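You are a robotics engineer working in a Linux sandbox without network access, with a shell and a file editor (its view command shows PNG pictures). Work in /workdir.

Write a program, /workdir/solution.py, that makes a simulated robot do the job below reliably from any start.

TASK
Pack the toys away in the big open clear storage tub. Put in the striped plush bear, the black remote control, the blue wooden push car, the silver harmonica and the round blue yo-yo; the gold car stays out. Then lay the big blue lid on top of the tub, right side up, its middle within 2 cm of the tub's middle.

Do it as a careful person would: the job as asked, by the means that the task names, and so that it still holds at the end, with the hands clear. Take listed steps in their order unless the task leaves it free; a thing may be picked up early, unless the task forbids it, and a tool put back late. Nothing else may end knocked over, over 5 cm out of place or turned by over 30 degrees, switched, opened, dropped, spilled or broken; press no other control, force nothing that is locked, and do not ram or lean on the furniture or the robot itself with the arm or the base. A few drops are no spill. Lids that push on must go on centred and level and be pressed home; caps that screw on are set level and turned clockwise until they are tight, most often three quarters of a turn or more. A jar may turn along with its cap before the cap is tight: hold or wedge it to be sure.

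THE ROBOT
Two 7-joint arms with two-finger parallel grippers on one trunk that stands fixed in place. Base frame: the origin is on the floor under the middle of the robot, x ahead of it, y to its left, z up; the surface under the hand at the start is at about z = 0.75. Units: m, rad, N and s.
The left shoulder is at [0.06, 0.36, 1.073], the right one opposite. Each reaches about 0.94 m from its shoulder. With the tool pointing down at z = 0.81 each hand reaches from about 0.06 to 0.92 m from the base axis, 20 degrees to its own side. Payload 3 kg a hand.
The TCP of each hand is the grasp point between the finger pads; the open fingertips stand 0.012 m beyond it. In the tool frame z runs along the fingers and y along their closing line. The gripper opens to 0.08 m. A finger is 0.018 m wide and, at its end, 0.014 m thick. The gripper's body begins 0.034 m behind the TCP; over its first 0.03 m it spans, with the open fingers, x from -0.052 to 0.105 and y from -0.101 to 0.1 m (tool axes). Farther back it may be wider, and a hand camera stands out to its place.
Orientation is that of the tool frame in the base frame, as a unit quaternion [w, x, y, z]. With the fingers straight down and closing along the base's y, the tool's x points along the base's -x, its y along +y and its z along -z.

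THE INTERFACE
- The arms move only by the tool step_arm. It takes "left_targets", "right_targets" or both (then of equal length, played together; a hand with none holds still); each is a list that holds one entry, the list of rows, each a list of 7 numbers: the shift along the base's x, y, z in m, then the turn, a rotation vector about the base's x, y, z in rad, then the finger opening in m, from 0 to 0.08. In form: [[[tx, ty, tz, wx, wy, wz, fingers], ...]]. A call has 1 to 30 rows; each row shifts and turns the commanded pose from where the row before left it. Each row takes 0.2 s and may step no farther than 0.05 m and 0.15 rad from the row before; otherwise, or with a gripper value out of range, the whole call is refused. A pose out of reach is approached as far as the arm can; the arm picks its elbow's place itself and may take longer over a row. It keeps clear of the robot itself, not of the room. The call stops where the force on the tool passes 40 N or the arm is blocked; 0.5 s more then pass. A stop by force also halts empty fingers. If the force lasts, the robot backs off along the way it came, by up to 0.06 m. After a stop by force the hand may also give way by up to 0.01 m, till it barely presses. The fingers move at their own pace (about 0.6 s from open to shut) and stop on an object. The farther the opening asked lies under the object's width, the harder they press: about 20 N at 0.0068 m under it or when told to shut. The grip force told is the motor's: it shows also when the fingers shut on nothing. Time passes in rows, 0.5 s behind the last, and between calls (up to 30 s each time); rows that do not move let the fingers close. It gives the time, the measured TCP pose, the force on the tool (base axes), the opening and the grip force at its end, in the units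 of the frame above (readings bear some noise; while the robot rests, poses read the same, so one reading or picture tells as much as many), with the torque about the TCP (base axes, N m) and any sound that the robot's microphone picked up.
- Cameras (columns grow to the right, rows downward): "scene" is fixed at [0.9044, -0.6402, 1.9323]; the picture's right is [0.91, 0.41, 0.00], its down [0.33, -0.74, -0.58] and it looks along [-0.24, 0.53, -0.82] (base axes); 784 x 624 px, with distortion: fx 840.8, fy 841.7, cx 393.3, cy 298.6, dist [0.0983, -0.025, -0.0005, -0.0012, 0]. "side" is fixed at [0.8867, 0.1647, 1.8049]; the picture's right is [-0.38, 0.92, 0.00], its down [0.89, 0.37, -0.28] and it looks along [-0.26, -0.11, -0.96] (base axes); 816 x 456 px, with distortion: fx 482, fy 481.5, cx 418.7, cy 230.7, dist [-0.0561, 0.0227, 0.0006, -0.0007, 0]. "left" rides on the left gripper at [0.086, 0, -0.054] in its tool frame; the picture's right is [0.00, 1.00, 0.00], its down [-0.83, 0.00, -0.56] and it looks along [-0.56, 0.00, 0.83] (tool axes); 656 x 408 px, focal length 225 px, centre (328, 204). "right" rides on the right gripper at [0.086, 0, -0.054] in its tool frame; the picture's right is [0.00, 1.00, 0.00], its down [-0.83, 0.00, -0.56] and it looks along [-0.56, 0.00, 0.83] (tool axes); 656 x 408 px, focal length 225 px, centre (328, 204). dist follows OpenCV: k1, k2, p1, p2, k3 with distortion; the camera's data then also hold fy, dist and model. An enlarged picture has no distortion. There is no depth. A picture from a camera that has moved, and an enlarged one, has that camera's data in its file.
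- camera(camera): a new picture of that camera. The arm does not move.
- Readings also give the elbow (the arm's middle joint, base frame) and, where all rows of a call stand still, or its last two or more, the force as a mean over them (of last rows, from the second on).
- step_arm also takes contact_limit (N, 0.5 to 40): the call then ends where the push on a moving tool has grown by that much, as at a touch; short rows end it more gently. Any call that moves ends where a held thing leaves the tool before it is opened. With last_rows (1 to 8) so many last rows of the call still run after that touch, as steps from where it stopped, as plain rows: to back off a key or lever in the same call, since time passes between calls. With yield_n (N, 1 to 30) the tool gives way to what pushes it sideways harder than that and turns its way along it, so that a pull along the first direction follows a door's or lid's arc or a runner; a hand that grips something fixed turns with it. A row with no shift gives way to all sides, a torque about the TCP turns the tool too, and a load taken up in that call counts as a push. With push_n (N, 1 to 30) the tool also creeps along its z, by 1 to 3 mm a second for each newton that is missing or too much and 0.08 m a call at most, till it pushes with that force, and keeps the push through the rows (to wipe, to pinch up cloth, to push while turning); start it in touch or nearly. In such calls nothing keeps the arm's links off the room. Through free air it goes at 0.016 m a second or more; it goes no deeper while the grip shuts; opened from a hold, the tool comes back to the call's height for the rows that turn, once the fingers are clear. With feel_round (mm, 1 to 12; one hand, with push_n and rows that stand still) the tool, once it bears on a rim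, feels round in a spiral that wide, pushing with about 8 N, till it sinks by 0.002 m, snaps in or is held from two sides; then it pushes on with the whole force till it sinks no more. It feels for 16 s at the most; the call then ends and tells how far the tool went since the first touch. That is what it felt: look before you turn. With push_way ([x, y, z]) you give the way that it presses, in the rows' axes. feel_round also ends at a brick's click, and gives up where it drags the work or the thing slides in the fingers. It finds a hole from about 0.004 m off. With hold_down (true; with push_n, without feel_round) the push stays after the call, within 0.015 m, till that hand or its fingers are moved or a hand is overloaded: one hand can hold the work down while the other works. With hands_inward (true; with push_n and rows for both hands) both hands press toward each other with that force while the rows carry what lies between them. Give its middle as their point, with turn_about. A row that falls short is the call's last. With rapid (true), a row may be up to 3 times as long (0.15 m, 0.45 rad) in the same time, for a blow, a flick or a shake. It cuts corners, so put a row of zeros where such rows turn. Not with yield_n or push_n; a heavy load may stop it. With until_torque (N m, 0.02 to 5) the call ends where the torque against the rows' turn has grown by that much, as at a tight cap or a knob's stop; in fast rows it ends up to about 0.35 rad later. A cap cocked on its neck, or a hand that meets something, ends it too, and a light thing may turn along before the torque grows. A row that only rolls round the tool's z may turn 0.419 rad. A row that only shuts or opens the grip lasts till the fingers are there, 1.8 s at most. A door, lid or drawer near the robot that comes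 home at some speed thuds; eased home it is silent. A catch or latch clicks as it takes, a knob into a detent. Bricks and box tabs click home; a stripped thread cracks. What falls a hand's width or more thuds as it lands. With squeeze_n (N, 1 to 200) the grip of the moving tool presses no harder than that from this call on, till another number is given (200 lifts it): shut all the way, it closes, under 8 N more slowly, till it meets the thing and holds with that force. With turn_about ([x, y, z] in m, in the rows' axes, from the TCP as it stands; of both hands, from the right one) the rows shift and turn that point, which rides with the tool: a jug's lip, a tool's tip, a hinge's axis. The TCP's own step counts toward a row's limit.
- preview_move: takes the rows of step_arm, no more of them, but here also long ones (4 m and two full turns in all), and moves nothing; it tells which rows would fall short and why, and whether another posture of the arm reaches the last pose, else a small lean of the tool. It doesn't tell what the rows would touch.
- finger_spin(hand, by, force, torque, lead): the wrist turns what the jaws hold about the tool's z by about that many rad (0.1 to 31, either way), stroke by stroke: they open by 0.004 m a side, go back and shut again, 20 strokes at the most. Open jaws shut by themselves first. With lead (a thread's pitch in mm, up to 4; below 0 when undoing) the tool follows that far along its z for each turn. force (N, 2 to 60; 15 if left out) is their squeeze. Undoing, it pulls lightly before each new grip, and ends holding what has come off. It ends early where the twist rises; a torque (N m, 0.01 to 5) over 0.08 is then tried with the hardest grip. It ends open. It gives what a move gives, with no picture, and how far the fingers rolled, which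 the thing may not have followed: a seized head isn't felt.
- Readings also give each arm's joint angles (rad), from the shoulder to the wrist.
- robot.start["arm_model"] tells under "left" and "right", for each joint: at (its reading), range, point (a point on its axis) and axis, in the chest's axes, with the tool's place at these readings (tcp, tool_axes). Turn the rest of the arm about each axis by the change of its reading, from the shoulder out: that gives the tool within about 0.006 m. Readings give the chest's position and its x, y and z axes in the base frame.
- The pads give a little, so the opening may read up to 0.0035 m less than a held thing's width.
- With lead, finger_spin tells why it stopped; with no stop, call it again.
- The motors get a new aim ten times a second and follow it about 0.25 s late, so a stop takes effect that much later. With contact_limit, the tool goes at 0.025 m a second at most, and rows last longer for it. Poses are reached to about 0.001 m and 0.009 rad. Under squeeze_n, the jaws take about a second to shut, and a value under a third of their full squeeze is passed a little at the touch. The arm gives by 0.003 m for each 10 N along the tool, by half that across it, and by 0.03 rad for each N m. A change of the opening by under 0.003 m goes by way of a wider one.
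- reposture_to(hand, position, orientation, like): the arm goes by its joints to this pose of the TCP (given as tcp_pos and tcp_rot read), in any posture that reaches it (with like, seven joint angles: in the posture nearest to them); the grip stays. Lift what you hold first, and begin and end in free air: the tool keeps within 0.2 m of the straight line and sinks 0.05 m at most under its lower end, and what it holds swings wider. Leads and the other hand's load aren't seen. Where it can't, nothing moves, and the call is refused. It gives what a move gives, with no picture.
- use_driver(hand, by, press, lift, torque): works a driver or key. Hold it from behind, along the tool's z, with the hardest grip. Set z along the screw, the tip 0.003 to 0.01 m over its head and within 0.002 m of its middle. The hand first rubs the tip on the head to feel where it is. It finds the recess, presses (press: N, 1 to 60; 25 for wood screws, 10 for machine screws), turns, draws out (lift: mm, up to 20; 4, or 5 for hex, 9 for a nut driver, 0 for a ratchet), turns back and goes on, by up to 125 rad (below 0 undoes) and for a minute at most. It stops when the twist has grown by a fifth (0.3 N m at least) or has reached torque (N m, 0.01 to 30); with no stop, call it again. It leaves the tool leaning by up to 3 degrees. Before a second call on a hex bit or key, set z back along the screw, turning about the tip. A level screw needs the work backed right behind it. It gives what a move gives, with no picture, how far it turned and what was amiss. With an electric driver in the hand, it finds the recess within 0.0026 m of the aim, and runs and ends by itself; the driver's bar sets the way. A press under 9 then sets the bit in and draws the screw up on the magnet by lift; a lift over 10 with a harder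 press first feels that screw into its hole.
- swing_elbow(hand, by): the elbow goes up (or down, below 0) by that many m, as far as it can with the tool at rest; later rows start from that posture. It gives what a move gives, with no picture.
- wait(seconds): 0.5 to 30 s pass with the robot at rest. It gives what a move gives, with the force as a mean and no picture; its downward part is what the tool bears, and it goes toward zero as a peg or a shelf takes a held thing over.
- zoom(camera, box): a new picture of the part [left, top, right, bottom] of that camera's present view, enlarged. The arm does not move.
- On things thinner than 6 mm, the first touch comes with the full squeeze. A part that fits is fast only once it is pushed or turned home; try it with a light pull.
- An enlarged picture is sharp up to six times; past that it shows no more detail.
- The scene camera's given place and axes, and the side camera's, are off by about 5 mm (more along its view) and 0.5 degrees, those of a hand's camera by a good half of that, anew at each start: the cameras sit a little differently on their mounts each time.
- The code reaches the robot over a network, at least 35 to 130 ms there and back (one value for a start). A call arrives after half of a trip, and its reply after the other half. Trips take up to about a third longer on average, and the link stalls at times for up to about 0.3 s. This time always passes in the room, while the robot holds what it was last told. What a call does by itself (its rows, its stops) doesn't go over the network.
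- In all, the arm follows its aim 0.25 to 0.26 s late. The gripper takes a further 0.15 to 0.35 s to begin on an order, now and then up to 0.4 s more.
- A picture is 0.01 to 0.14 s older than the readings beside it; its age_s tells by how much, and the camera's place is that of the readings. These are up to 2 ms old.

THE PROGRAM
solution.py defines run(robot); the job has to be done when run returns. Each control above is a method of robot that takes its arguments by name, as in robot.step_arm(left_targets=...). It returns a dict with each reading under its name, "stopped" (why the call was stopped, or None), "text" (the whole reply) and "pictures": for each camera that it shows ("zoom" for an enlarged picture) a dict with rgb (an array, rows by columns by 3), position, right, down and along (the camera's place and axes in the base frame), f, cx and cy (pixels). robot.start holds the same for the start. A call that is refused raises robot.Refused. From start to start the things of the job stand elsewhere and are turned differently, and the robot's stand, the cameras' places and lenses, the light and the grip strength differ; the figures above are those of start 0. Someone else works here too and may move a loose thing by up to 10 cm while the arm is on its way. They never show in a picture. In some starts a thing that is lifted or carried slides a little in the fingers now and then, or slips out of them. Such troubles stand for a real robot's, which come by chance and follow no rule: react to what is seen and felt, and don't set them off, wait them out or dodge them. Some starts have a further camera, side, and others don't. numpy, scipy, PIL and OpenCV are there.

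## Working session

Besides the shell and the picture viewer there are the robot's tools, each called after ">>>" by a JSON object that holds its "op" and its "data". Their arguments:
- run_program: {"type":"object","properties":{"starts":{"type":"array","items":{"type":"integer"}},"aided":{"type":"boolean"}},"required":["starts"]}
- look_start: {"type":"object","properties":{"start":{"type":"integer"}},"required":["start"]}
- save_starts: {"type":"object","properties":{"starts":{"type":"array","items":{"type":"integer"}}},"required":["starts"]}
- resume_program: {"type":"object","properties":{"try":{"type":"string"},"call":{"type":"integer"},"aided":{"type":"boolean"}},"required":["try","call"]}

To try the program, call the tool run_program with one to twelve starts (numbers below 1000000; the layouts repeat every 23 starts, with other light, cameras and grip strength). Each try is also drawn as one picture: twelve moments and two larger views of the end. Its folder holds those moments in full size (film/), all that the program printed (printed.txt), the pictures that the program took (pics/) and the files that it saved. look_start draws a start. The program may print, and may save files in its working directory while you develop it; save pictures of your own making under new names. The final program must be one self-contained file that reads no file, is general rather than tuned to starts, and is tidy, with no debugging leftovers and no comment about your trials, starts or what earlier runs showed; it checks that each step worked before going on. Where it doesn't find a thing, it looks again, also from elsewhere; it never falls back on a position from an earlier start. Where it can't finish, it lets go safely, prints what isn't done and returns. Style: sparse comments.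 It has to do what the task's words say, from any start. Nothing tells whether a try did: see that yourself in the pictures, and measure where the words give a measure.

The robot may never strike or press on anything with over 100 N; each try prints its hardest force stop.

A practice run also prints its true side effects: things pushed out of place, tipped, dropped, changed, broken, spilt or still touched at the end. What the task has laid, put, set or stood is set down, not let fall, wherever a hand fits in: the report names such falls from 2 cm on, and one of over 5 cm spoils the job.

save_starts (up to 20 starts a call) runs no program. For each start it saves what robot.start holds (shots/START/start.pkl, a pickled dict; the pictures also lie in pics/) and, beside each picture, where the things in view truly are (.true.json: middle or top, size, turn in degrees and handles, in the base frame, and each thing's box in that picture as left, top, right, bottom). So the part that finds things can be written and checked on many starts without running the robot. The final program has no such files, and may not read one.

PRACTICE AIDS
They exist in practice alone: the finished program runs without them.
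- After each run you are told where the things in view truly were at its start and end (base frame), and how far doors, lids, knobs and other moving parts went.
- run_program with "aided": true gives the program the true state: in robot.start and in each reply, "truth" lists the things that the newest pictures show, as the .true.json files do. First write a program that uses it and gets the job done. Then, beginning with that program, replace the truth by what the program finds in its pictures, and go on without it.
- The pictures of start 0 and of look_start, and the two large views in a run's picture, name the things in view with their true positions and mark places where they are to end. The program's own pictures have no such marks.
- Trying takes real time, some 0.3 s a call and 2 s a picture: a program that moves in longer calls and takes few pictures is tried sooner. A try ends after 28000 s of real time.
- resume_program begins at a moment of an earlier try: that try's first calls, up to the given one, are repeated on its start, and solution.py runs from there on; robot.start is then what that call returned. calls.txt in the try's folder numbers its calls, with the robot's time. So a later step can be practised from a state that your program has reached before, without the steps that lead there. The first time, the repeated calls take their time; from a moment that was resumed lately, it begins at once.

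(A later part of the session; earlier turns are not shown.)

>>> {"op": "run_program", "data": {"starts": [370,371,372,373,374,375,376,377,378,379,380]}}

```text
start 370: the program ran to its end; ended at 406 s after 173 calls; force stops 0; side effects: none; picture: runs/069_start370/film.png
truly, at the start (base frame, m): striped plush bear middle [0.601, -0.147, 0.78]; clear storage tub middle [0.49, 0.112, 0.804], turned -90.0 degrees; blue wooden push car middle [0.583, 0.287, 0.785], turned 173.0 degrees; black remote control middle [0.696, -0.261, 0.765], turned 154.0 degrees; yo-yo middle [0.67, 0.163, 0.768], turned -131.0 degrees; harmonica middle [0.679, 0.059, 0.76], turned -82.0 degrees; blue tub lid middle [0.37, -0.208, 0.757], turned -90.0 degrees; rear push car wheels middle [0.621, 0.282, 0.766], turned to 0.0 degrees (shut 0.0, open 360.0); front push car wheels middle [0.545, 0.292, 0.766], turned to 0.0 degrees (shut 0.0, open 360.0); black reverse key middle [0.704, -0.249, 0.766], slid to -0.0 (shut 0.0, open 0.002); battery middle [0.56, 0.435, 0.761], turned 3.0 degrees; orange forward key middle [0.732, -0.261, 0.767], slid to -0.0 (shut 0.0, open 0.002); battery middle [0.56, 0.47, 0.761], turned 0.0 degrees; white battery tray middle [0.56, 0.47, 0.757], turned -90.0 degrees; kitchen scale tare button middle [0.729, 0.47, 0.769], slid to -0.0 (shut 0.0, open 0.002); battery middle [0.56, 0.505, 0.761], turned -3.0 degrees
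truly, at the end (base frame, m): striped plush bear middle [0.493, 0.179, 0.784]; clear storage tub middle [0.491, 0.11, 0.804], turned -90.0 degrees; blue wooden push car middle [0.495, 0.052, 0.789], turned 2.0 degrees; black remote control middle [0.52, 0.105, 0.769], turned -180.0 degrees; yo-yo middle [0.429, 0.123, 0.772], turned -112.0 degrees; harmonica middle [0.526, 0.106, 0.795], turned -178.0 degrees; blue tub lid middle [0.491, 0.111, 0.857], turned -89.0 degrees; sponge middle [0.55, 0.645, 0.766]; battery middle [0.56, 0.505, 0.761], turned -3.0 degrees; battery middle [0.56, 0.47, 0.761], turned 0.0 degrees; white battery tray middle [0.56, 0.47, 0.757], turned -90.0 degrees; battery middle [0.56, 0.435, 0.761], turned 3.0 degrees; rear axle middle [0.663, -0.45, 0.765], turned to -0.0 degrees (shut 0.0, open 360.0); small steel screwdriver middle [0.69, -0.553, 0.754], turned -149.0 degrees; right car door middle [0.721, -0.483, 0.779], turned to 0.0 degrees (shut 0.0, open 60.0); gold toy car middle [0.715, -0.449, 0.781], turned -89.0 degrees
truly, parts that move: rear push car wheels turns from 0 (shut) to 360 (open) degrees: 0 at the start, -15.5 to 0 on the way, -15.5 at the end; front push car wheels turns from 0 (shut) to 360 (open) degrees: 0 at the start, -6 to 0 on the way, -6 at the end; black reverse key slides from 0 (shut) to 2 (open) mm: -0 at the start, -0 to -0 on the way, -0 at the end; orange forward key slides from 0 (shut) to 2 (open) mm: -0 at the start, -0 to -0 on the way, -0 at the end; kitchen scale tare button slides from 0 (shut) to 2 (open) mm: -0 at the start, -0 to -0 on the way, -0 at the end; rear axle turns from 0 (shut) to 360 (open) degrees: -0 at the start, -0 to -0 on the way, -0 at the end; left car door turns from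 0 (shut) to 60 (open) degrees: 0 at the start, 0 to 0 on the way, 0 at the end; clear pencil case lid turns from 0 (shut) to 110 (open) degrees: 134.7 at the start, 134.7 to 134.7 on the way, 134.7 at the end

start 371: the program ran to its end; ended at 578 s after 233 calls; force stops 0; side effects: none; picture: runs/069_start371/film.png
truly, at the start (base frame, m): striped plush bear middle [0.715, -0.239, 0.78]; clear storage tub middle [0.567, 0.218, 0.804], turned -142.0 degrees; blue wooden push car middle [0.864, 0.319, 0.785], turned -51.0 degrees; black remote control middle [0.725, -0.071, 0.765], turned 92.0 degrees; yo-yo middle [0.88, 0.033, 0.768], turned 162.0 degrees; harmonica middle [0.837, -0.095, 0.76], turned -87.0 degrees; blue tub lid middle [0.42, -0.184, 0.757], turned -90.0 degrees; battery middle [0.61, 0.435, 0.761], turned 3.0 degrees; battery middle [0.61, 0.47, 0.761], turned 0.0 degrees; white battery tray middle [0.61, 0.47, 0.757], turned -90.0 degrees; battery middle [0.61, 0.505, 0.761], turned -3.0 degrees; kitchen scale tare button middle [0.779, 0.47, 0.769], slid to -0.0 (shut 0.0, open 0.002)
truly, at the end (base frame, m): striped plush bear middle [0.525, 0.269, 0.786]; clear storage tub middle [0.566, 0.216, 0.804], turned -142.0 degrees; blue wooden push car middle [0.592, 0.172, 0.789], turned -142.0 degrees; black remote control middle [0.539, 0.192, 0.769], turned 36.0 degrees; yo-yo middle [0.613, 0.27, 0.772], turned -8.0 degrees; harmonica middle [0.536, 0.187, 0.795], turned -142.0 degrees; blue tub lid middle [0.566, 0.216, 0.857], turned -51.0 degrees; sponge middle [0.6, 0.645, 0.766]; battery middle [0.61, 0.505, 0.761], turned -3.0 degrees; battery middle [0.61, 0.47, 0.761], turned 0.0 degrees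; plastic cup middle [0.725, 0.67, 0.8], turned -90.0 degrees; white battery tray middle [0.61, 0.47, 0.757], turned -90.0 degrees; battery middle [0.61, 0.435, 0.761], turned 3.0 degrees; rear axle middle [0.713, -0.425, 0.765], turned to -0.0 degrees (shut 0.0, open 360.0); small steel screwdriver middle [0.741, -0.529, 0.754], turned -149.0 degrees; surface spray bottle trigger middle [0.894, 0.67, 0.93], turned to -0.0 degrees (shut 0.0, open 20.0)
truly, parts that move: kitchen scale tare button slides from 0 (shut) to 2 (open) mm: -0 at the start, -0 to -0 on the way, -0 at the end; orange forward key slides from 0 (shut) to 2 (open) mm: -0 at the start, -0 to -0 on the way, -0 at the end; rear axle turns from 0 (shut) to 360 (open) degrees: -0 at the start, -0 to -0 on the way, -0 at the end; left car door turns from 0 (shut) to 60 (open) degrees: 0 at the start, 0 to 0 on the way, 0 at the end; right car door turns from 0 (shut) to 60 (open) degrees: 0 at the start, 0 to 0 on the way, 0 at the end; rear push car wheels turns from 0 (shut) to 360 (open) degrees: 0 at the start, -10.1 to 0 on the way, -10.1 at the end; front push car wheels turns from 0 (shut) to 360 (open) degrees: 0 at the start, -3 to 140.1 on the way, 132.4 at the end; left front wheel turns from 0 (shut) to 360 (open) degrees: 0 at the start, 0 to 0 on the way, 0 at the end

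start 372: the program ran to its end; ended at 449 s after 182 calls; force stops 0; side effects: none; picture: runs/069_start372/film.png
truly, at the start (base frame, m): striped plush bear middle [0.641, -0.208, 0.78]; clear storage tub middle [0.473, 0.134, 0.804], turned 76.0 degrees; blue wooden push car middle [0.737, 0.199, 0.785], turned 168.0 degrees; black remote control middle [0.858, -0.032, 0.765], turned -159.0 degrees; yo-yo middle [0.713, 0.036, 0.768], turned 165.0 degrees; harmonica middle [0.854, 0.082, 0.76], turned 149.0 degrees; blue tub lid middle [0.404, -0.19, 0.757], turned -90.0 degrees; front push car wheels middle [0.7, 0.207, 0.766], turned to 0.0 degrees (shut 0.0, open 360.0); rear push car wheels middle [0.774, 0.191, 0.766], turned to 0.0 degrees (shut 0.0, open 360.0); battery middle [0.56, 0.385, 0.761], turned 3.0 degrees; battery middle [0.56, 0.42, 0.761], turned 0.0 degrees; kitchen scale tare button middle [0.729, 0.42, 0.769], slid to -0.0 (shut 0.0, open 0.002); white battery tray middle [0.56, 0.42, 0.757], turned -90.0 degrees; battery middle [0.56, 0.455, 0.761], turned -3.0 degrees
truly, at the end (base frame, m): striped plush bear middle [0.454, 0.079, 0.784]; clear storage tub middle [0.476, 0.141, 0.804], turned 76.0 degrees; blue wooden push car middle [0.497, 0.197, 0.789], turned -15.0 degrees; black remote control middle [0.512, 0.134, 0.769], turned 166.0 degrees; yo-yo middle [0.417, 0.155, 0.772], turned -32.0 degrees; harmonica middle [0.51, 0.133, 0.795], turned 163.0 degrees; blue tub lid middle [0.476, 0.141, 0.857], turned -105.0 degrees; sponge middle [0.55, 0.595, 0.766]; plastic cup middle [0.675, 0.62, 0.8], turned -90.0 degrees; battery middle [0.56, 0.455, 0.761], turned -3.0 degrees; surface spray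 bottle trigger middle [0.844, 0.62, 0.93], turned to -0.0 degrees (shut 0.0, open 20.0); battery middle [0.56, 0.42, 0.761], turned 0.0 degrees; white battery tray middle [0.56, 0.42, 0.757], turned -90.0 degrees; battery middle [0.56, 0.385, 0.761], turned 3.0 degrees; rear axle middle [0.697, -0.432, 0.765], turned to -0.0 degrees (shut 0.0, open 360.0); small steel screwdriver middle [0.724, -0.535, 0.754], turned -149.0 degrees
truly, parts that move: front push car wheels turns from 0 (shut) to 360 (open) degrees: 0 at the start, -9.6 to 0 on the way, -9.2 at the end; rear push car wheels turns from 0 (shut) to 360 (open) degrees: 0 at the start, -8.6 to 0 on the way, -8.4 at the end; kitchen scale tare button slides from 0 (shut) to 2 (open) mm: -0 at the start, -0 to -0 on the way, -0 at the end; rear axle turns from 0 (shut) to 360 (open) degrees: -0 at the start, -0 to -0 on the way, -0 at the end; left car door turns from 0 (shut) to 60 (open) degrees: 0 at the start, 0 to 0 on the way, 0 at the end; clear pencil case lid turns from 0 (shut) to 110 (open) degrees: 134.7 at the start, 134.7 to 134.7 on the way, 134.7 at the end; left front wheel turns from 0 (shut) to 360 (open) degrees: 0 at the start, 0 to 0 on the way, 0 at the end; black reverse key slides from 0 (shut) to 2 (open) mm: -0 at the start, -0 to -0 on the way, -0 at the end

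start 373: the program ran to its end; ended at 348 s after 149 calls; force stops 0; side effects: none; picture: runs/069_start373/film.png
truly, at the start (base frame, m): striped plush bear middle [0.647, -0.083, 0.78]; clear storage tub middle [0.513, 0.163, 0.804], turned -4.0 degrees; blue wooden push car middle [0.777, 0.265, 0.785], turned -119.0 degrees; black remote control middle [0.643, -0.251, 0.765], turned -85.0 degrees; yo-yo middle [0.774, 0.149, 0.768], turned 30.0 degrees; harmonica middle [0.83, 0.037, 0.76], turned -58.0 degrees; blue tub lid middle [0.414, -0.19, 0.757], turned -90.0 degrees; orange forward key middle [0.625, -0.22, 0.767], slid to -0.0 (shut 0.0, open 0.002); black reverse key middle [0.629, -0.25, 0.766], slid to -0.0 (shut 0.0, open 0.002); battery middle [0.56, 0.385, 0.761], turned 3.0 degrees; battery middle [0.56, 0.42, 0.761], turned 0.0 degrees; white battery tray middle [0.56, 0.42, 0.757], turned -90.0 degrees; battery middle [0.56, 0.455, 0.761], turned -3.0 degrees
truly, at the end (base frame, m): striped plush bear middle [0.52, 0.231, 0.785]; clear storage tub middle [0.513, 0.163, 0.804], turned -4.0 degrees; blue wooden push car middle [0.525, 0.106, 0.789], turned -180.0 degrees; black remote control middle [0.539, 0.159, 0.769], turned 176.0 degrees; yo-yo middle [0.451, 0.167, 0.772], turned 22.0 degrees; harmonica middle [0.551, 0.162, 0.795], turned -4.0 degrees; blue tub lid middle [0.513, 0.163, 0.857], turned -93.0 degrees; sponge middle [0.55, 0.595, 0.766]; plastic cup middle [0.675, 0.62, 0.8], turned -90.0 degrees; battery middle [0.56, 0.455, 0.761], turned -3.0 degrees; battery middle [0.56, 0.42, 0.761], turned 0.0 degrees; white battery tray middle [0.56, 0.42, 0.757], turned -90.0 degrees; battery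 middle [0.56, 0.385, 0.761], turned 3.0 degrees; rear axle middle [0.708, -0.432, 0.765], turned to -0.0 degrees (shut 0.0, open 360.0); small steel screwdriver middle [0.735, -0.535, 0.754], turned -149.0 degrees; right car door middle [0.766, -0.465, 0.779], turned to 0.0 degrees (shut 0.0, open 60.0)
truly, parts that move: orange forward key slides from 0 (shut) to 2 (open) mm: -0 at the start, -0 to -0 on the way, -0 at the end; black reverse key slides from 0 (shut) to 2 (open) mm: -0 at the start, -0 to -0 on the way, -0 at the end; front push car wheels turns from 0 (shut) to 360 (open) degrees: 0 at the start, 0 to 25.8 on the way, 25.8 at the end; rear axle turns from 0 (shut) to 360 (open) degrees: -0 at the start, -0 to -0 on the way, -0 at the end; kitchen scale tare button slides from 0 (shut) to 2 (open) mm: -0 at the start, -0 to -0 on the way, -0 at the end; left car door turns from 0 (shut) to 60 (open) degrees: 0 at the start, 0 to 0 on the way, 0 at the end; rear push car wheels turns from 0 (shut) to 360 (open) degrees: 0 at the start, -9.2 to 2.2 on the way, -8.5 at the end; clear pencil case lid turns from 0 (shut) to 110 (open) degrees: 134.7 at the start, 134.7 to 134.7 on the way, 134.7 at the end

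start 374: the program ran to its end; ended at 497 s after 226 calls; force stops 0; side effects: none; picture: runs/069_start374/film.png
truly, at the start (base frame, m): striped plush bear middle [0.601, -0.128, 0.78]; clear storage tub middle [0.47, 0.224, 0.804], turned -83.0 degrees; blue wooden push car middle [0.718, 0.311, 0.785], turned 81.0 degrees; black remote control middle [0.74, -0.226, 0.765], turned 79.0 degrees; yo-yo middle [0.867, 0.026, 0.768], turned -90.0 degrees; harmonica middle [0.713, 0.006, 0.76], turned 92.0 degrees; blue tub lid middle [0.337, -0.14, 0.757], turned -90.0 degrees; rear push car wheels middle [0.712, 0.273, 0.766], turned to 0.0 degrees (shut 0.0, open 360.0); front push car wheels middle [0.724, 0.348, 0.766], turned to 0.0 degrees (shut 0.0, open 360.0); battery middle [0.56, 0.435, 0.761], turned 3.0 degrees; battery middle [0.56, 0.47, 0.761], turned 0.0 degrees
truly, at the end (base frame, m): striped plush bear middle [0.462, 0.292, 0.785]; clear storage tub middle [0.47, 0.224, 0.804], turned -83.0 degrees; blue wooden push car middle [0.491, 0.169, 0.789], turned 13.0 degrees; black remote control middle [0.497, 0.225, 0.769], turned -172.0 degrees; yo-yo middle [0.405, 0.226, 0.772], turned -83.0 degrees; harmonica middle [0.509, 0.227, 0.795], turned 7.0 degrees; blue tub lid middle [0.47, 0.224, 0.857], turned -82.0 degrees; sponge middle [0.55, 0.645, 0.766]; plastic cup middle [0.675, 0.67, 0.8], turned -90.0 degrees; battery middle [0.56, 0.505, 0.761], turned -3.0 degrees; battery middle [0.56, 0.47, 0.761], turned 0.0 degrees; white battery tray middle [0.56, 0.47, 0.757], turned -90.0 degrees; battery middle [0.56, 0.435, 0.761], turned 3.0 degrees; surface spray bottle trigger middle [0.844, 0.67, 0.93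], turned to -0.0 degrees (shut 0.0, open 20.0); small steel screwdriver middle [0.657, -0.485, 0.754], turned -149.0 degrees; right car door middle [0.688, -0.415, 0.779], turned to 0.0 degrees (shut 0.0, open 60.0)
truly, parts that move: rear push car wheels turns from 0 (shut) to 360 (open) degrees: 0 at the start, -11 to 0 on the way, -3 at the end; front push car wheels turns from 0 (shut) to 360 (open) degrees: 0 at the start, -10.6 to 28.4 on the way, 28.4 at the end; rear axle turns from 0 (shut) to 360 (open) degrees: -0 at the start, -0 to -0 on the way, -0 at the end; left car door turns from 0 (shut) to 60 (open) degrees: 0 at the start, 0 to 0 on the way, 0 at the end; right car door turns from 0 (shut) to 60 (open) degrees: 0 at the start, 0 to 0 on the way, 0 at the end; left front wheel turns from 0 (shut) to 360 (open) degrees: 0 at the start, 0 to 0 on the way, 0 at the end; orange forward key slides from 0 (shut) to 2 (open) mm: -0 at the start, -0 to -0 on the way, -0 at the end; black reverse key slides from 0 (shut) to 2 (open) mm: -0 at the start, -0 to -0 on the way, -0 at the end

start 375: the program ran to its end; ended at 422 s after 180 calls; force stops 0; side effects: none; picture: runs/069_start375/film.png
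truly, at the start (base frame, m): striped plush bear middle [0.641, -0.214, 0.78]; clear storage tub middle [0.57, 0.151, 0.804], turned 86.0 degrees; blue wooden push car middle [0.742, 0.348, 0.785], turned -33.0 degrees; black remote control middle [0.771, -0.181, 0.765], turned -108.0 degrees; yo-yo middle [0.884, 0.127, 0.768], turned 110.0 degrees; harmonica middle [0.884, 0.028, 0.76], turned 141.0 degrees; blue tub lid middle [0.401, -0.14, 0.757], turned -90.0 degrees; black reverse key middle [0.758, -0.175, 0.766], slid to -0.0 (shut 0.0, open 0.002); orange forward key middle [0.766, -0.145, 0.767], slid to -0.0 (shut 0.0, open 0.002); rear push car wheels middle [0.71, 0.369, 0.766], turned to 0.0 degrees (shut 0.0, open 360.0); battery middle [0.56, 0.435, 0.761], turned 3.0 degrees; battery middle [0.56, 0.47, 0.761], turned 0.0 degrees; left car door middle [0.751, -0.348, 0.779], turned to 0.0 degrees (shut 0.0, open 60.0); white battery tray middle [0.56, 0.47, 0.757], turned -90.0 degrees; front push car wheels middle [0.774, 0.327, 0.766], turned to 0.0 degrees (shut 0.0, open 360.0)
truly, at the end (base frame, m): striped plush bear middle [0.576, 0.217, 0.785]; clear storage tub middle [0.569, 0.149, 0.804], turned 86.0 degrees; blue wooden push car middle [0.577, 0.1, 0.789], turned -4.0 degrees; black remote control middle [0.602, 0.143, 0.769], turned 175.0 degrees; yo-yo middle [0.515, 0.163, 0.772], turned -61.0 degrees; harmonica middle [0.613, 0.147, 0.795], turned -4.0 degrees; blue tub lid middle [0.57, 0.149, 0.857], turned -94.0 degrees; sponge middle [0.55, 0.645, 0.766]; plastic cup middle [0.675, 0.67, 0.8], turned -90.0 degrees; battery middle [0.56, 0.505, 0.761], turned -3.0 degrees; battery middle [0.56, 0.47, 0.761], turned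 0.0 degrees; white battery tray middle [0.56, 0.47, 0.757], turned -90.0 degrees; battery middle [0.56, 0.435, 0.761], turned 3.0 degrees; kitchen scale tare button middle [0.729, 0.47, 0.769], slid to -0.0 (shut 0.0, open 0.002); small steel screwdriver middle [0.721, -0.485, 0.754], turned -149.0 degrees; rear axle middle [0.694, -0.382, 0.765], turned to -0.0 degrees (shut 0.0, open 360.0)
truly, parts that move: black reverse key slides from 0 (shut) to 2 (open) mm: -0 at the start, -0 to -0 on the way, -0 at the end; orange forward key slides from 0 (shut) to 2 (open) mm: -0 at the start, -0 to -0 on the way, -0 at the end; rear push car wheels turns from 0 (shut) to 360 (open) degrees: 0 at the start, -7.7 to 0 on the way, -7.7 at the end; left car door turns from 0 (shut) to 60 (open) degrees: 0 at the start, 0 to 0 on the way, 0 at the end; front push car wheels turns from 0 (shut) to 360 (open) degrees: 0 at the start, -4.5 to 0 on the way, -4.2 at the end; rear axle turns from 0 (shut) to 360 (open) degrees: -0 at the start, -0 to -0 on the way, -0 at the end; right car door turns from 0 (shut) to 60 (open) degrees: 0 at the start, 0 to 0 on the way, 0 at the end; left front wheel turns from 0 (shut) to 360 (open) degrees: 0 at the start, 0 to 0 on the way, 0 at the end

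start 376: the program ran to its end; ended at 747 s after 333 calls; force stops 0; side effects: none; picture: runs/069_start376/film.png
truly, at the start (base frame, m): striped plush bear middle [0.591, -0.215, 0.78]; clear storage tub middle [0.49, 0.226, 0.804], turned -90.0 degrees; blue wooden push car middle [0.847, 0.36, 0.785], turned -32.0 degrees; black remote control middle [0.758, -0.196, 0.765], turned 4.0 degrees; yo-yo middle [0.862, 0.082, 0.768], turned 140.0 degrees; harmonica middle [0.678, 0.052, 0.76], turned 108.0 degrees; blue tub lid middle [0.37, -0.094, 0.757], turned -90.0 degrees; battery middle [0.56, 0.435, 0.761], turned 3.0 degrees; battery middle [0.56, 0.47, 0.761], turned 0.0 degrees; white battery tray middle [0.56, 0.47, 0.757], turned -90.0 degrees; battery middle [0.56, 0.505, 0.761], turned -3.0 degrees; left car door middle [0.72, -0.302, 0.779], turned to 0.0 degrees (shut 0.0, open 60.0)
truly, at the end (base frame, m): striped plush bear middle [0.491, 0.159, 0.786]; clear storage tub middle [0.489, 0.225, 0.804], turned -90.0 degrees; blue wooden push car middle [0.484, 0.284, 0.789], turned 4.0 degrees; black remote control middle [0.458, 0.23, 0.769], turned 1.0 degrees; yo-yo middle [0.545, 0.22, 0.772], turned -24.0 degrees; harmonica middle [0.451, 0.226, 0.795], turned 180.0 degrees; blue tub lid middle [0.489, 0.226, 0.857], turned -91.0 degrees; sponge middle [0.55, 0.645, 0.766]; plastic cup middle [0.675, 0.67, 0.8], turned -90.0 degrees; battery middle [0.56, 0.505, 0.761], turned -3.0 degrees; battery middle [0.56, 0.47, 0.761], turned 0.0 degrees; white battery tray middle [0.56, 0.47, 0.757], turned -90.0 degrees; battery middle [0.56, 0.435, 0.761], turned 3.0 degrees; surface spray bottle trigger middle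 [0.844, 0.67, 0.93], turned to -0.0 degrees (shut 0.0, open 20.0); kitchen scale tare button middle [0.729, 0.47, 0.769], slid to -0.0 (shut 0.0, open 0.002); small steel screwdriver middle [0.691, -0.44, 0.754], turned -149.0 degrees
truly, parts that move: left car door turns from 0 (shut) to 60 (open) degrees: 0 at the start, 0 to 0 on the way, 0 at the end; rear axle turns from 0 (shut) to 360 (open) degrees: -0 at the start, -0 to -0 on the way, -0 at the end; right car door turns from 0 (shut) to 60 (open) degrees: 0 at the start, 0 to 0 on the way, 0 at the end; left front wheel turns from 0 (shut) to 360 (open) degrees: 0 at the start, 0 to 0 on the way, 0 at the end; orange forward key slides from 0 (shut) to 2 (open) mm: -0 at the start, -0 to -0 on the way, -0 at the end; black reverse key slides from 0 (shut) to 2 (open) mm: -0 at the start, -0 to -0 on the way, -0 at the end; clear pencil case lid turns from 0 (shut) to 110 (open) degrees: 134.7 at the start, 134.7 to 134.7 on the way, 134.7 at the end; rear push car wheels turns from 0 (shut) to 360 (open) degrees: 0 at the start, -2 to 24.7 on the way, 23.4 at the end

start 377: the program ran to its end; ended at 369 s after 159 calls; force stops 0; side effects: none; picture: runs/069_start377/film.png
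truly, at the start (base frame, m): striped plush bear middle [0.675, -0.039, 0.78]; clear storage tub middle [0.453, 0.13, 0.804], turned -90.0 degrees; blue wooden push car middle [0.676, 0.138, 0.785], turned 18.0 degrees; black remote control middle [0.651, -0.29, 0.765], turned -177.0 degrees; yo-yo middle [0.791, 0.268, 0.768], turned -146.0 degrees; harmonica middle [0.835, 0.084, 0.76], turned -133.0 degrees; blue tub lid middle [0.333, -0.19, 0.757], turned -90.0 degrees; battery middle [0.56, 0.385, 0.761], turned 3.0 degrees; battery middle [0.56, 0.42, 0.761], turned 0.0 degrees; rear push car wheels middle [0.64, 0.126, 0.766], turned to -0.0 degrees (shut 0.0, open 360.0); white battery tray middle [0.56, 0.42, 0.757], turned -90.0 degrees; battery middle [0.56, 0.455, 0.761], turned -3.0 degrees; black reverse key middle [0.652, -0.275, 0.766], slid to -0.0 (shut 0.0, open 0.002); front push car wheels middle [0.712, 0.15, 0.766], turned to -0.0 degrees (shut 0.0, open 360.0); orange forward key middle [0.683, -0.272, 0.767], slid to -0.0 (shut 0.0, open 0.002); kitchen scale tare button middle [0.729, 0.42, 0.769], slid to -0.0 (shut 0.0, open 0.002)
truly, at the end (base frame, m): striped plush bear middle [0.388, 0.124, 0.786]; clear storage tub middle [0.456, 0.13, 0.804], turned -90.0 degrees; blue wooden push car middle [0.516, 0.14, 0.789], turned 94.0 degrees; black remote control middle [0.459, 0.162, 0.769], turned -90.0 degrees; yo-yo middle [0.453, 0.064, 0.772], turned 116.0 degrees; harmonica middle [0.457, 0.169, 0.795], turned -89.0 degrees; blue tub lid middle [0.456, 0.129, 0.857], turned -90.0 degrees; sponge middle [0.55, 0.595, 0.766]; plastic cup middle [0.675, 0.62, 0.8], turned -90.0 degrees; battery middle [0.56, 0.455, 0.761],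 turned -3.0 degrees; surface spray bottle trigger middle [0.844, 0.62, 0.93], turned to -0.0 degrees (shut 0.0, open 20.0); small steel screwdriver middle [0.654, -0.535, 0.754], turned -149.0 degrees; right car door middle [0.685, -0.465, 0.779], turned to 0.0 degrees (shut 0.0, open 60.0); battery middle [0.56, 0.42, 0.761], turned 0.0 degrees; rear axle middle [0.627, -0.432, 0.765], turned to -0.0 degrees (shut 0.0, open 360.0); white battery tray middle [0.56, 0.42, 0.757], turned -90.0 degrees
truly, parts that move: rear push car wheels turns from 0 (shut) to 360 (open) degrees: -0 at the start, -6.8 to 3 on the way, 2.1 at the end; black reverse key slides from 0 (shut) to 2 (open) mm: -0 at the start, -0 to -0 on the way, -0 at the end; front push car wheels turns from 0 (shut) to 360 (open) degrees: -0 at the start, -5.5 to 4.3 on the way, 3.4 at the end; orange forward key slides from 0 (shut) to 2 (open) mm: -0 at the start, -0 to -0 on the way, -0 at the end; kitchen scale tare button slides from 0 (shut) to 2 (open) mm: -0 at the start, -0 to -0 on the way, -0 at the end; rear axle turns from 0 (shut) to 360 (open) degrees: -0 at the start, -0 to -0 on the way, -0 at the end; left car door turns from 0 (shut) to 60 (open) degrees: 0 at the start, 0 to 0 on the way, 0 at the end; clear pencil case lid turns from 0 (shut) to 110 (open) degrees: 134.7 at the start, 134.7 to 134.7 on the way, 134.7 at the end

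start 378: the program ran to its end; ended at 438 s after 185 calls; force stops 0; side effects: none; picture: runs/069_start378/film.png
truly, at the start (base frame, m): striped plush bear middle [0.593, -0.158, 0.78]; clear storage tub middle [0.525, 0.224, 0.804], turned 124.0 degrees; blue wooden push car middle [0.932, 0.156, 0.785], turned 108.0 degrees; black remote control middle [0.805, -0.13, 0.765], turned -145.0 degrees; yo-yo middle [0.791, 0.248, 0.768], turned 71.0 degrees; harmonica middle [0.832, 0.085, 0.76], turned 45.0 degrees; blue tub lid middle [0.383, -0.14, 0.757], turned -90.0 degrees
truly, at the end (base frame, m): striped plush bear middle [0.561, 0.176, 0.785]; clear storage tub middle [0.522, 0.227, 0.804], turned 124.0 degrees; blue wooden push car middle [0.484, 0.272, 0.789], turned -145.0 degrees; black remote control middle [0.495, 0.218, 0.769], turned 33.0 degrees; yo-yo middle [0.59, 0.254, 0.772], turned -90.0 degrees; harmonica middle [0.492, 0.212, 0.795], turned -146.0 degrees; blue tub lid middle [0.523, 0.227, 0.857], turned -56.0 degrees; sponge middle [0.6, 0.645, 0.766]; battery middle [0.61, 0.505, 0.761], turned -3.0 degrees; battery middle [0.61, 0.47, 0.761], turned 0.0 degrees; plastic cup middle [0.725, 0.67, 0.8], turned -90.0 degrees; white battery tray middle [0.61, 0.47, 0.757], turned -90.0 degrees; battery middle [0.61, 0.435, 0.761], turned 3.0 degrees; small steel screwdriver middle [0.703, -0.485, 0.754], turned -149.0 degrees; surface spray bottle trigger middle [0.894, 0.67, 0.93], turned to -0.0 degrees (shut 0.0, open 20.0); right car door middle [0.734, -0.415, 0.779], turned to 0.0 degrees (shut 0.0, open 60.0)
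truly, parts that move: rear axle turns from 0 (shut) to 360 (open) degrees: -0 at the start, -0 to -0 on the way, -0 at the end; left car door turns from 0 (shut) to 60 (open) degrees: 0 at the start, 0 to 0 on the way, 0 at the end; right car door turns from 0 (shut) to 60 (open) degrees: 0 at the start, 0 to 0 on the way, 0 at the end; left front wheel turns from 0 (shut) to 360 (open) degrees: 0 at the start, 0 to 0 on the way, 0 at the end; black reverse key slides from 0 (shut) to 2 (open) mm: -0 at the start, -0 to -0 on the way, -0 at the end; orange forward key slides from 0 (shut) to 2 (open) mm: -0 at the start, -0 to -0 on the way, -0 at the end; front push car wheels turns from 0 (shut) to 360 (open) degrees: 0 at the start, 0 to 24.3 on the way, 24.1 at the end; kitchen scale tare button slides from 0 (shut) to 2 (open) mm: -0 at the start, -0 to -0 on the way, -0 at the end

start 379: the program ran to its end; ended at 60 s after 50 calls; force stops 0; side effects: none; picture: runs/069_start379/film.png
truly, at the start (base frame, m): striped plush bear middle [0.609, -0.372, 0.78]; clear storage tub middle [0.486, 0.017, 0.804], turned 16.0 degrees; blue wooden push car middle [0.621, 0.271, 0.785], turned -50.0 degrees; black remote control middle [0.737, -0.197, 0.765], turned 44.0 degrees; yo-yo middle [0.779, 0.081, 0.768], turned 19.0 degrees; harmonica middle [0.859, 0.01, 0.76], turned -6.0 degrees; blue tub lid middle [0.37, -0.275, 0.757], turned -90.0 degrees; front push car wheels middle [0.646, 0.242, 0.766], turned to -0.0 degrees (shut 0.0, open 360.0); rear push car wheels middle [0.596, 0.3, 0.766], turned to -0.0 degrees (shut 0.0, open 360.0); orange forward key middle [0.724, -0.231, 0.767], slid to -0.0 (shut 0.0, open 0.002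); battery middle [0.56, 0.385, 0.761], turned 3.0 degrees; kitchen scale tare button middle [0.729, 0.42, 0.769], slid to -0.0 (shut 0.0, open 0.002); black reverse key middle [0.745, -0.208, 0.766], slid to -0.0 (shut 0.0, open 0.002); battery middle [0.56, 0.42, 0.761], turned 0.0 degrees; white battery tray middle [0.56, 0.42, 0.757], turned -90.0 degrees; battery middle [0.56, 0.455, 0.761], turned -3.0 degrees
truly, at the end (base frame, m): striped plush bear middle [0.609, -0.372, 0.78]; clear storage tub middle [0.486, 0.017, 0.804], turned 16.0 degrees; blue wooden push car middle [0.621, 0.271, 0.785], turned -50.0 degrees; black remote control middle [0.737, -0.197, 0.765], turned 44.0 degrees; yo-yo middle [0.779, 0.081, 0.768], turned 19.0 degrees; harmonica middle [0.859, 0.01, 0.76], turned -6.0 degrees; blue tub lid middle [0.37, -0.275, 0.757], turned -90.0 degrees; sponge middle [0.55, 0.595, 0.766]; plastic cup middle [0.675, 0.62, 0.8], turned -90.0 degrees; battery middle [0.56, 0.455, 0.761], turned -3.0 degrees; rear axle middle [0.663, -0.516, 0.765], turned to -0.0 degrees (shut 0.0, open 360.0); surface spray bottle trigger middle [0.844, 0.62, 0.93], turned to -0.0 degrees (shut 0.0, open 20.0); right car door middle [0.721, -0.549, 0.779], turned to 0.0 degrees (shut 0.0, open 60.0); battery middle [0.56, 0.42, 0.761], turned 0.0 degrees; gold toy car middle [0.715, -0.515, 0.781], turned -89.0 degrees; white battery tray middle [0.56, 0.42, 0.757], turned -90.0 degrees
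truly, parts that move: front push car wheels turns from 0 (shut) to 360 (open) degrees: -0 at the start, -0 to -0 on the way, -0 at the end; rear push car wheels turns from 0 (shut) to 360 (open) degrees: -0 at the start, -0 to -0 on the way, -0 at the end; orange forward key slides from 0 (shut) to 2 (open) mm: -0 at the start, -0 to -0 on the way, -0 at the end; kitchen scale tare button slides from 0 (shut) to 2 (open) mm: -0 at the start, -0 to -0 on the way, -0 at the end; black reverse key slides from 0 (shut) to 2 (open) mm: -0 at the start, -0 to -0 on the way, -0 at the end; clear pencil case lid turns from 0 (shut) to 110 (open) degrees: 134.7 at the start, 134.7 to 134.7 on the way, 134.7 at the end; left car door turns from 0 (shut) to 60 (open) degrees: 0 at the start, 0 to 0 on the way, 0 at the end; rear axle turns from 0 (shut) to 360 (open) degrees: -0 at the start, -0 to -0 on the way, -0 at the end
Stopped, because these are not to be seen: tub. Not in place: plush bear, remote control, push car, harmonica, yo-yo, lid

start 380: the program ran to its end; ended at 414 s after 175 calls; force stops 0; side effects: none; picture: runs/069_start380/film.png
truly, at the start (base frame, m): striped plush bear middle [0.666, -0.042, 0.78]; clear storage tub middle [0.565, 0.298, 0.804], turned -88.0 degrees; blue wooden push car middle [0.823, 0.409, 0.785], turned 92.0 degrees; black remote control middle [0.823, -0.047, 0.765], turned -55.0 degrees; yo-yo middle [0.803, 0.07, 0.768], turned 51.0 degrees; harmonica middle [0.731, 0.117, 0.76], turned -88.0 degrees; blue tub lid middle [0.42, -0.037, 0.757], turned -90.0 degrees; battery middle [0.61, 0.485, 0.761], turned 3.0 degrees; left car door middle [0.77, -0.245, 0.779], turned to 0.0 degrees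 (shut 0.0, open 60.0); rear axle middle [0.713, -0.279, 0.765], turned to -0.0 degrees (shut 0.0, open 360.0); orange forward key middle [0.791, -0.029, 0.767], slid to -0.0 (shut 0.0, open 0.002); battery middle [0.61, 0.52, 0.761], turned 0.0 degrees; gold toy car middle [0.765, -0.278, 0.781], turned -89.0 degrees; white battery tray middle [0.61, 0.52, 0.757], turned -90.0 degrees; battery middle [0.61, 0.555, 0.761], turned -3.0 degrees; rear push car wheels middle [0.824, 0.371, 0.766], turned to 0.0 degrees (shut 0.0, open 360.0)
truly, at the end (base frame, m): striped plush bear middle [0.493, 0.29, 0.785]; clear storage tub middle [0.562, 0.299, 0.804], turned -87.0 degrees; blue wooden push car middle [0.614, 0.31, 0.789], turned 91.0 degrees; black remote control middle [0.557, 0.33, 0.769], turned -84.0 degrees; yo-yo middle [0.554, 0.228, 0.772], turned -50.0 degrees; harmonica middle [0.559, 0.339, 0.795], turned -88.0 degrees; blue tub lid middle [0.561, 0.299, 0.857], turned -87.0 degrees; battery middle [0.61, 0.555, 0.761], turned -3.0 degrees; sponge middle [0.6, 0.695, 0.766]; battery middle [0.61, 0.52, 0.761], turned 0.0 degrees; white battery tray middle [0.61, 0.52, 0.757], turned -90.0 degrees; battery middle [0.61, 0.485, 0.761], turned 3.0 degrees; plastic cup middle [0.725, 0.72, 0.8], turned -90.0 degrees; orange forward key middle [0.538, 0.361, 0.77], slid to -0.0 (shut 0.0, open 0.002); front push car wheels middle [0.613, 0.348, 0.77], turned to -13.6 degrees (shut 0.0, open 360.0); kitchen scale tare button middle [0.779, 0.52, 0.769], slid to -0.0 (shut 0.0, open 0.002)
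truly, parts that move: left car door turns from 0 (shut) to 60 (open) degrees: 0 at the start, 0 to 0 on the way, 0 at the end; rear axle turns from 0 (shut) to 360 (open) degrees: -0 at the start, -0 to -0 on the way, -0 at the end; orange forward key slides from 0 (shut) to 2 (open) mm: -0 at the start, -0 to -0 on the way, -0 at the end; rear push car wheels turns from 0 (shut) to 360 (open) degrees: 0 at the start, -16.5 to 0 on the way, -16.5 at the end; left front wheel turns from 0 (shut) to 360 (open) degrees: 0 at the start, 0 to 0 on the way, 0 at the end; right car door turns from 0 (shut) to 60 (open) degrees: 0 at the start, 0 to 0 on the way, 0 at the end; right front wheel turns from 0 (shut) to 360 (open) degrees: 0 at the start, 0 to 0 on the way, 0 at the end; black reverse key slides from 0 (shut) to 2 (open) mm: -0 at the start, -0 to -0 on the way, -0 at the end
```

```bash
cd /workdir; ls runs/069_start379/pics | head -12; sed -n 40,80p dev/data.py; sed -n '1,215p' src/d_see.py
```

```text
000_left.json
000_left.png
000_right.json
000_right.png
000_scene.json
000_scene.png
000_side.json
000_side.png
002_left.json
002_left.png
003_right.json
003_right.png
    return np.array(P),np.array(A),apply(T,M['tcp'])
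def toolof(L,side):
    tool=shift(*L[side+'_tcp_pos']); tool[:3,:3]=Rotation.from_quat(np.roll(L[side+'_tcp_rot'],-1)).as_matrix(); return tool
import json,os
from PIL import Image
def pics(r):
    out=[]
    for f in sorted(glob.glob(f'/workdir/runs/{r}/pics/*.json')):
        n,side=os.path.basename(f)[:-5].split('_',1)
        if side not in SIDES or int(n)==0: continue
        p=json.load(open(f)); p['rgb']=np.array(Image.open(f[:-4]+'png').convert('RGB'))
        v=View(side,p,.08,np.eye(4)); v.n=int(n); v.tool=v.given@np.linalg.inv(shift(*LENS)@turn(y=-LENS_TILT)@turn(z=np.pi/2)); out.append(v)
    return out
def lspics(P):
    for i,v in enumerate(P): print(i,v.n,v.side,v.tool[:3,3].round(3),'z',v.tool[:3,2].round(2),'y',v.tool[:3,1].round(2))


# ---------------------------------------------------------------- cameras

LENS = np.array([0.086, 0.0, -0.054])
LENS_TILT = 34.2 * DEG

# Name, weight, mean and spread of log(R/G), log(B/G) and log brightness against the lit table.
SHADES = (("wood", 6, (0.32, -1.15, -0.3), (0.045, 0.2, 0.45)),
          ("wood", 2, (0.28, -0.75, -0.3), (0.04, 0.15, 0.4)),
          ("sheen", 0.5, (0.22, -0.46, -0.1), (0.035, 0.08, 0.35)),
          ("grey", 1.5, (-0.07, 0.03, 0.3), (0.05, 0.055, 0.35)),
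          ("azure", 1, (-0.98, 0.44, -0.25), (0.24, 0.055, 0.4)),
          ("azure", 0.6, (-1.25, 0.57, -1.0), (0.3, 0.06, 0.45)),
          ("blue", 1, (-0.4, 0.49, -0.5), (0.12, 0.09, 0.45)),
          ("tan", 1, (0.11, -0.25, 0.1), (0.04, 0.06, 0.42)),
          ("black", 1, (-0.08, 0.08, -1.4), (0.1, 0.11, 0.42)),
          ("dull", 0.5, (0.15, -0.18, -1.0), (0.09, 0.12, 0.45)),
          ("brown", 1, (0.32, -0.26, -0.55), (0.06, 0.07, 0.42)),
          ("orange", 0.3, (0.88, -0.35, -0.6), (0.16, 0.15, 0.6)),
          ("olive", 1, (0.0, -0.47, 0.1), (0.04, 0.1, 0.55)))

# How well each shade speaks for the colour of a part.
PAINTS = {"wood": {"wood": 1, "sheen": 1},
          "azure": {"azure": 1, "blue": 0.8},
          "blue": {"blue": 1, "azure": 0.2, "black": 0.3},
          "tan": {"tan": 1, "dull": 0.7, "sheen": 0.4, "brown": 0.4},
          "black": {"black": 1, "dull": 0.5, "grey": 0.42, "orange": 0.3},
          "black flank": {"black": 1, "dull": 0.85, "brown": 0.8, "orange": 0.5, "sheen": 0.45, "wood": 0.3},
          "orange": {"orange": 1, "brown": 0.4, "dull": 0.3, "black": 0.3, "wood": 0.3},
          "steel": {"grey": 1, "dull": 0.85, "tan": 0.6, "brown": 0.65, "black": 0.55, "sheen": 0.2},
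          "steel flank": {"grey": 0.9, "dull": 0.9, "tan": 0.6, "brown": 0.85, "black": 0.7, "sheen": 0.45, "wood": 0.3},
          "fur": {"brown": 1, "tan": 0.9, "dull": 0.7, "grey": 0.2, "sheen": 0.2},
          "white": {"grey": 1, "tan": 0.5, "olive": 0.3, "dull": 0.3},
          "wool": {"olive": 1, "orange": 0.7, "dull": 0.5, "tan": 0.3}}


def looking_from(x, y, height, heading, slant):
    """The tool pose that puts its camera at this place, slanted from the vertical toward the heading."""
    attitude = turn(z=heading) @ turn(y=LENS_TILT - slant) @ DOWN
    return shift(x, y, TABLE + height) @ attitude @ shift(*-LENS)


def blur(image, sigma):
    return cv2.GaussianBlur(image.astype(np.float32), (0, 0), sigma)


def fill_hull(canvas, pixels, value):
    hull = cv2.convexHull(np.rint(np.clip(pixels, -4000, 4000) * 16).astype(np.int32))
    cv2.fillConvexPoly(canvas, hull, value, cv2.LINE_8, 4)


class View:
    """A picture from a hand's camera; mount is how that camera sits off its given place."""

    def __init__(self, side, picture, opening, mount):
        self.side, self.rgb, self.opening, self.f = side, picture["rgb"], opening, picture["f"]
        self.centre = np.array([picture["cx"], picture["cy"]]) - 0.5
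        self.given = shift(*picture["position"])
        self.given[:3, :3] = np.column_stack([picture[axis] for axis in ("right", "down", "along")])
        self.remount(mount)

    def remount(self, mount):
        self.pose = self.given @ mount
        self.inverse, self.grounds = np.linalg.inv(self.pose), {}
        tool = self.given @ np.linalg.inv(shift(*LENS) @ turn(y=-LENS_TILT) @ turn(z=np.pi / 2))
        self.clear = np.ones(self.rgb.shape[:2], np.float32)
        self.clear[368:] = 0
        for s in (-1, 1):
            slices = [box_skin((0, s * (self.opening + inner + outer) / 2, z), (0.011, (outer - inner) / 2 + 0.001, 0), 1)
                      for z, inner, outer in FINGER + ((-0.04, 0.008, 0.028),)]
            for pair in zip(slices, slices[1:]):
                fill_hull(self.clear, self.project(apply(tool, np.vstack(pair))), 0)

    def depth(self, points):
        return np.maximum(points @ self.inverse[2, :3] + self.inverse[2, 3], 0.005)

    def project(self, points, inverse=None):
        local = apply(self.inverse if inverse is None else inverse, points)
        return self.f * local[..., :2] / np.maximum(local[..., 2:], 0.005) + self.centre

    def ground(self, height):
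        """Where each pixel's ray comes down to this height over the table."""
        if height not in self.grounds:
            columns, rows = np.meshgrid(*((np.arange(n) - c) / self.f for n, c in zip(self.clear.shape[::-1], self.centre)))
            rays = np.dstack([columns, rows, np.ones_like(rows)]) @ self.pose[:3, :3].T
            reach = (self.pose[2, 3] - TABLE - height) / np.maximum(-rays[..., 2:], 0.05)
            self.grounds[height] = (self.pose[:2, 3] + reach * rays[..., :2]).astype(np.float32)
        return self.grounds[height]

    @cached_property
    def paleness(self):
        return np.log(blur(self.rgb.min(2), 0.6) + 25)

    @cached_property
    def paints(self):
        """For each colour, how likely each pixel is to show it."""
        red, green, blue = cv2.split(np.log(blur(self.rgb, 0.8) + 4))
        table = (blue - green < -0.7) & (np.abs(red - green - 0.37) < 0.25)
        warmth, light = 0.0, 4.3
        if table.mean() > 0.03:
            warmth, light = float(np.median((red - green)[table])) - 0.32, float(np.percentile(green[table], 85))
        features = red - green - warmth, blue - green + 0.7 * warmth, green - (light + 4.3) / 2
        odds = {"other": 1.0}
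        for name, weight, means, spreads in SHADES:
            off = sum(np.square((feature - mean) / spread) for feature, mean, spread in zip(features, means, spreads))
            odds[name] = odds.get(name, 0) + weight / float(np.prod(spreads)) / np.square(np.square(np.square(1 + off / 13)))
        total = sum(odds.values())
        return {colour: sum(share * odds[name] for name, share in shades.items()) / total
                for colour, shades in PAINTS.items()}


def sample(image, pixels):
    return cv2.remap(image, np.clip(pixels, -9, 9999).astype(np.float32), None, cv2.INTER_LINEAR)


@dataclass
class Surround:
    """What may hide a thing or be taken for it."""
    things: tuple = ()
    clutter: Relief = None

    def mask(self, view, target=None):
        """The pixels free of the fingers, the tub, the clutter and the things nearer than the target point."""
        clear = view.clear.copy()
        eye = view.pose[:3, 3]
        for thing in self.things:
            points = apply(thing.pose, thing.shape.hull)
            points = points[view.depth(points) > 0.01]
            nearer = target is None or np.linalg.norm(thing.middle - eye) < np.linalg.norm(target - eye)
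            if len(points) > 2 and (nearer or thing.shape in (TUB, LID_SHAPE)):
                fill_hull(clear, view.project(points), 0)
        for height in (0.001, 0.025) if self.clutter else ():
            clear[self.clutter.at(view.ground(height)) > height] = 0
        return clear


# ---------------------------------------------------------------- finding the tub

STEP = 0.004
PLAN = np.stack(np.meshgrid(np.arange(0.14, 1.1, STEP), np.arange(-0.8, 0.8, STEP), indexing="ij"), -1)
TUB_RINGS = np.array([squircle(half, z, 72) for half, z in ((0.1202, 0.1075), (0.0951, 0.0013), (0.0636, 0.0023))])


def from_above(view, height):
    """For each cell of the plan, at this height, its pixel in the view."""
    return view.project(np.dstack([PLAN, np.full(PLAN.shape[:2], TABLE + height)]))


def steepness(view):
    eye = view.pose[:3, 3]
    return 1 / (1 + np.square(PLAN - eye[:2]).sum(2) / (eye[2] - TABLE) ** 2).astype(np.float32)


def stamp(outlines, yaw, reach, filled):
    """Outlines drawn at the plan's scale, as a filter kernel."""
    half = int(reach / STEP) + 1
    kernel = np.zeros((2 * half + 1,) * 2, np.uint8)
    for outline in outlines:
        cells = apply(turn(z=yaw), outline)[:, 1::-1] / STEP + half
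        if filled:
            fill_hull(kernel, cells, 255)
        else:
            cv2.polylines(kernel, [np.rint(cells * 16).astype(np.int32)], True, 255, 1, cv2.LINE_AA, 4)
    return kernel.astype(np.float32) / 255


def spread(image, kernel):
    return cv2.filter2D(image, -1, kernel, borderType=cv2.BORDER_CONSTANT)


def peaks(votes, yaws, count, apart):
    """The poses on the table with the most votes, not too near each other."""
    best, which = votes.max(0), votes.argmax(0)
    for _ in range(count):
        i, j = np.unravel_index(best.argmax(), best.shape)
        if best[i, j] > 0:
            yield on_table(*PLAN[i, j], yaws[which[i, j]])
        cv2.circle(best, (int(j), int(i)), int(apart / STEP), 0, -1)


def guess_tub(views):
    """Places where pale lines match the tub's rim and the rings on its floor."""
    yaws = np.arange(0, 90, 9) * DEG
    votes = 0
    for ring in TUB_RINGS:
        total = seen = 0
        for view in views:
            pixels = from_above(view, ring[0, 2])
            lines = np.minimum(cv2.morphologyEx(sample(view.paleness, pixels), cv2.MORPH_TOPHAT, disc(2)) / 0.15, 1)
            clear = cv2.erode(sample(view.clear, pixels), disc(4))
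            total += (lines - blur(lines, 3)) * clear
            seen += clear
        layer = blur(total / (seen + 0.5), 0.6)
        votes += np.array([spread(layer, stamp([ring], yaw, 0.15, False)) for yaw in yaws])
    return peaks(votes, yaws, 3, 0.02)


def ring_marks(view, clear, tub, reach):
    """Points of the tub's rings, where a pale line was found near each, and the lines' normals.

    Last comes, for each visible point, whether a line was found and whether it is on the rim.
    """
    pixels = view.project(apply(tub, TUB_RINGS))
    normals = (np.roll(pixels, 1, 1) - np.roll(pixels, -1, 1)).reshape(-1, 2)[:, ::-1] * (1, -1)
    normals /= np.linalg.norm(normals, axis=1, keepdims=True) + 1e-9
    points, pixels = TUB_RINGS.reshape(-1, 3), pixels.reshape(-1, 2)
    across = np.arange(-0.02, 0.0201, 0.0005)
    stride = normals * (view.f / view.depth(apply(tub, points)))[:, None]
    lines = pixels[:, None] + across[:, None] * stride[:, None]
    ridge = -gaussian_filter1d(sample(view.paleness, lines).astype(float), 4, order=2, truncate=6) * 16
    best = np.where(np.abs(across) <= reach, ridge * (1 - 0.5 * (across / reach) ** 2), -1).argmax(1)
    before, peak, after = (ridge[np.arange(len(best)), best + k] for k in (-1, 0, 1))
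    visible = sample(clear, lines)[:, np.abs(across) < reach + 0.005].min(1) > 0.99
    found = visible & (peak > 0.02) & (np.abs(across[best]) < reach - 0.0006) & (2 * peak > before + after)
```

```bash
cd /workdir && cat dev/sheet.py; python3 dev/sheet.py runs/069_start379 0 12 3
```

```text
import sys,glob,os
from PIL import Image, ImageDraw
run,a,b=sys.argv[1],int(sys.argv[2]),int(sys.argv[3])
cols=int(sys.argv[4]) if len(sys.argv)>4 else 5
fs=[f for f in sorted(glob.glob(f'/workdir/runs/{run}/pics/*.png')) if a<=int(os.path.basename(f)[:3])<=b]
w=min(656,1600//cols); h=int(w*408/656)
S=Image.new('RGB',(cols*w,(len(fs)+cols-1)//cols*h))
for i,f in enumerate(fs):
    im=Image.open(f).convert('RGB').resize((w,h)); ImageDraw.Draw(im).text((4,4),os.path.basename(f),fill=(255,255,0)); S.paste(im,((i%cols)*w,(i//cols)*h))
S.save('/tmp/sheet.png'); print(len(fs))Traceback (most recent call last):
    fh = fp.fileno()
         ^^^^^^^^^
AttributeError: '_idat' object has no attribute 'fileno'

During handling of the above exception, another exception occurred:

Traceback (most recent call last):
  File "/workdir/dev/sheet.py", line 10, in <module>
    S.save('/tmp/sheet.png'); print(len(fs))
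    ~~~~~~^^^^^^^^^^^^^^^^^^
ValueError: cannot write empty image
```

```bash
cd /workdir && python3 dev/sheet.py 069_start379 2 9 3; sed -n '215,262p' src/d_see.py
```

```text
5
    found = visible & (peak > 0.02) & (np.abs(across[best]) < reach - 0.0006) & (2 * peak > before + after)
    offset = across[best] + 0.0005 * np.clip((after - before) / (2 * (2 * peak - before - after) + 1e-9), -2, 2)
    return points[found], (pixels + offset[:, None] * stride)[found], normals[found], np.c_[found, points[:, 2] > 0.1][visible]


def fit_tub(views, tub, hiders=(), calibrate=False):
    """Refine the tub's pose, and with calibrate the cameras' mounts; also gives the share of lines found."""
    masks = [Surround(hiders).mask(view) for view in views]
    slack = np.array([0.01, 0.01, 0.1] + ([0.003] * 3 + [0.3 * DEG] * 3) * len(SIDES) * calibrate)
    state = np.zeros(len(slack))

    def poses(state):
        change = state * slack
        mounts = {side: shift(*off[:3]) @ turn(*off[3:]) for side, off in zip(SIDES, change[3:].reshape(-1, 6))}
        return shift(*change[:2]) @ tub @ turn(z=change[2]), mounts

    def errors(state):
        pose, mounts = poses(state)
        misses = [0.3 * state] * 4
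        for view, (points, pixels, normals, _) in zip(views, marks):
            inverse = np.linalg.inv(view.given @ mounts[view.side]) if calibrate else None
            misses.append(((view.project(apply(pose, points), inverse) - pixels) * normals).sum(1))
        return np.concatenate(misses)

    for reach in (0.01, 0.007, 0.004, 0.003):
        marks = [ring_marks(view, mask, poses(state)[0], reach) for view, mask in zip(views, masks)]
        state = least_squares(errors, state, loss="cauchy", f_scale=200 * reach).x
        for view in views if calibrate else ():
            view.remount(poses(state)[1][view.side])
    found, rim = np.vstack([mark[3] for mark in marks]).T
    return *poses(state), max(found[rim].sum() / (rim.sum() + 4), found.sum() / (len(found) + 8))


# ---------------------------------------------------------------- finding toys and lid

def back_to_front(shape, eye):
    main = shape.parts[0]

    def nearness(part):
        if part is main or part.colour in GLOSSY.values():
            return (0 if part is main else -2), 0
        gaps = np.r_[part.low - main.high, main.low - part.high]
        facing = np.r_[eye - main.high, main.low - eye][gaps.argmax()]
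        return np.sign(facing), -np.linalg.norm((part.low + part.high) / 2 - eye)

    return sorted(shape.parts, key=nearness)
```

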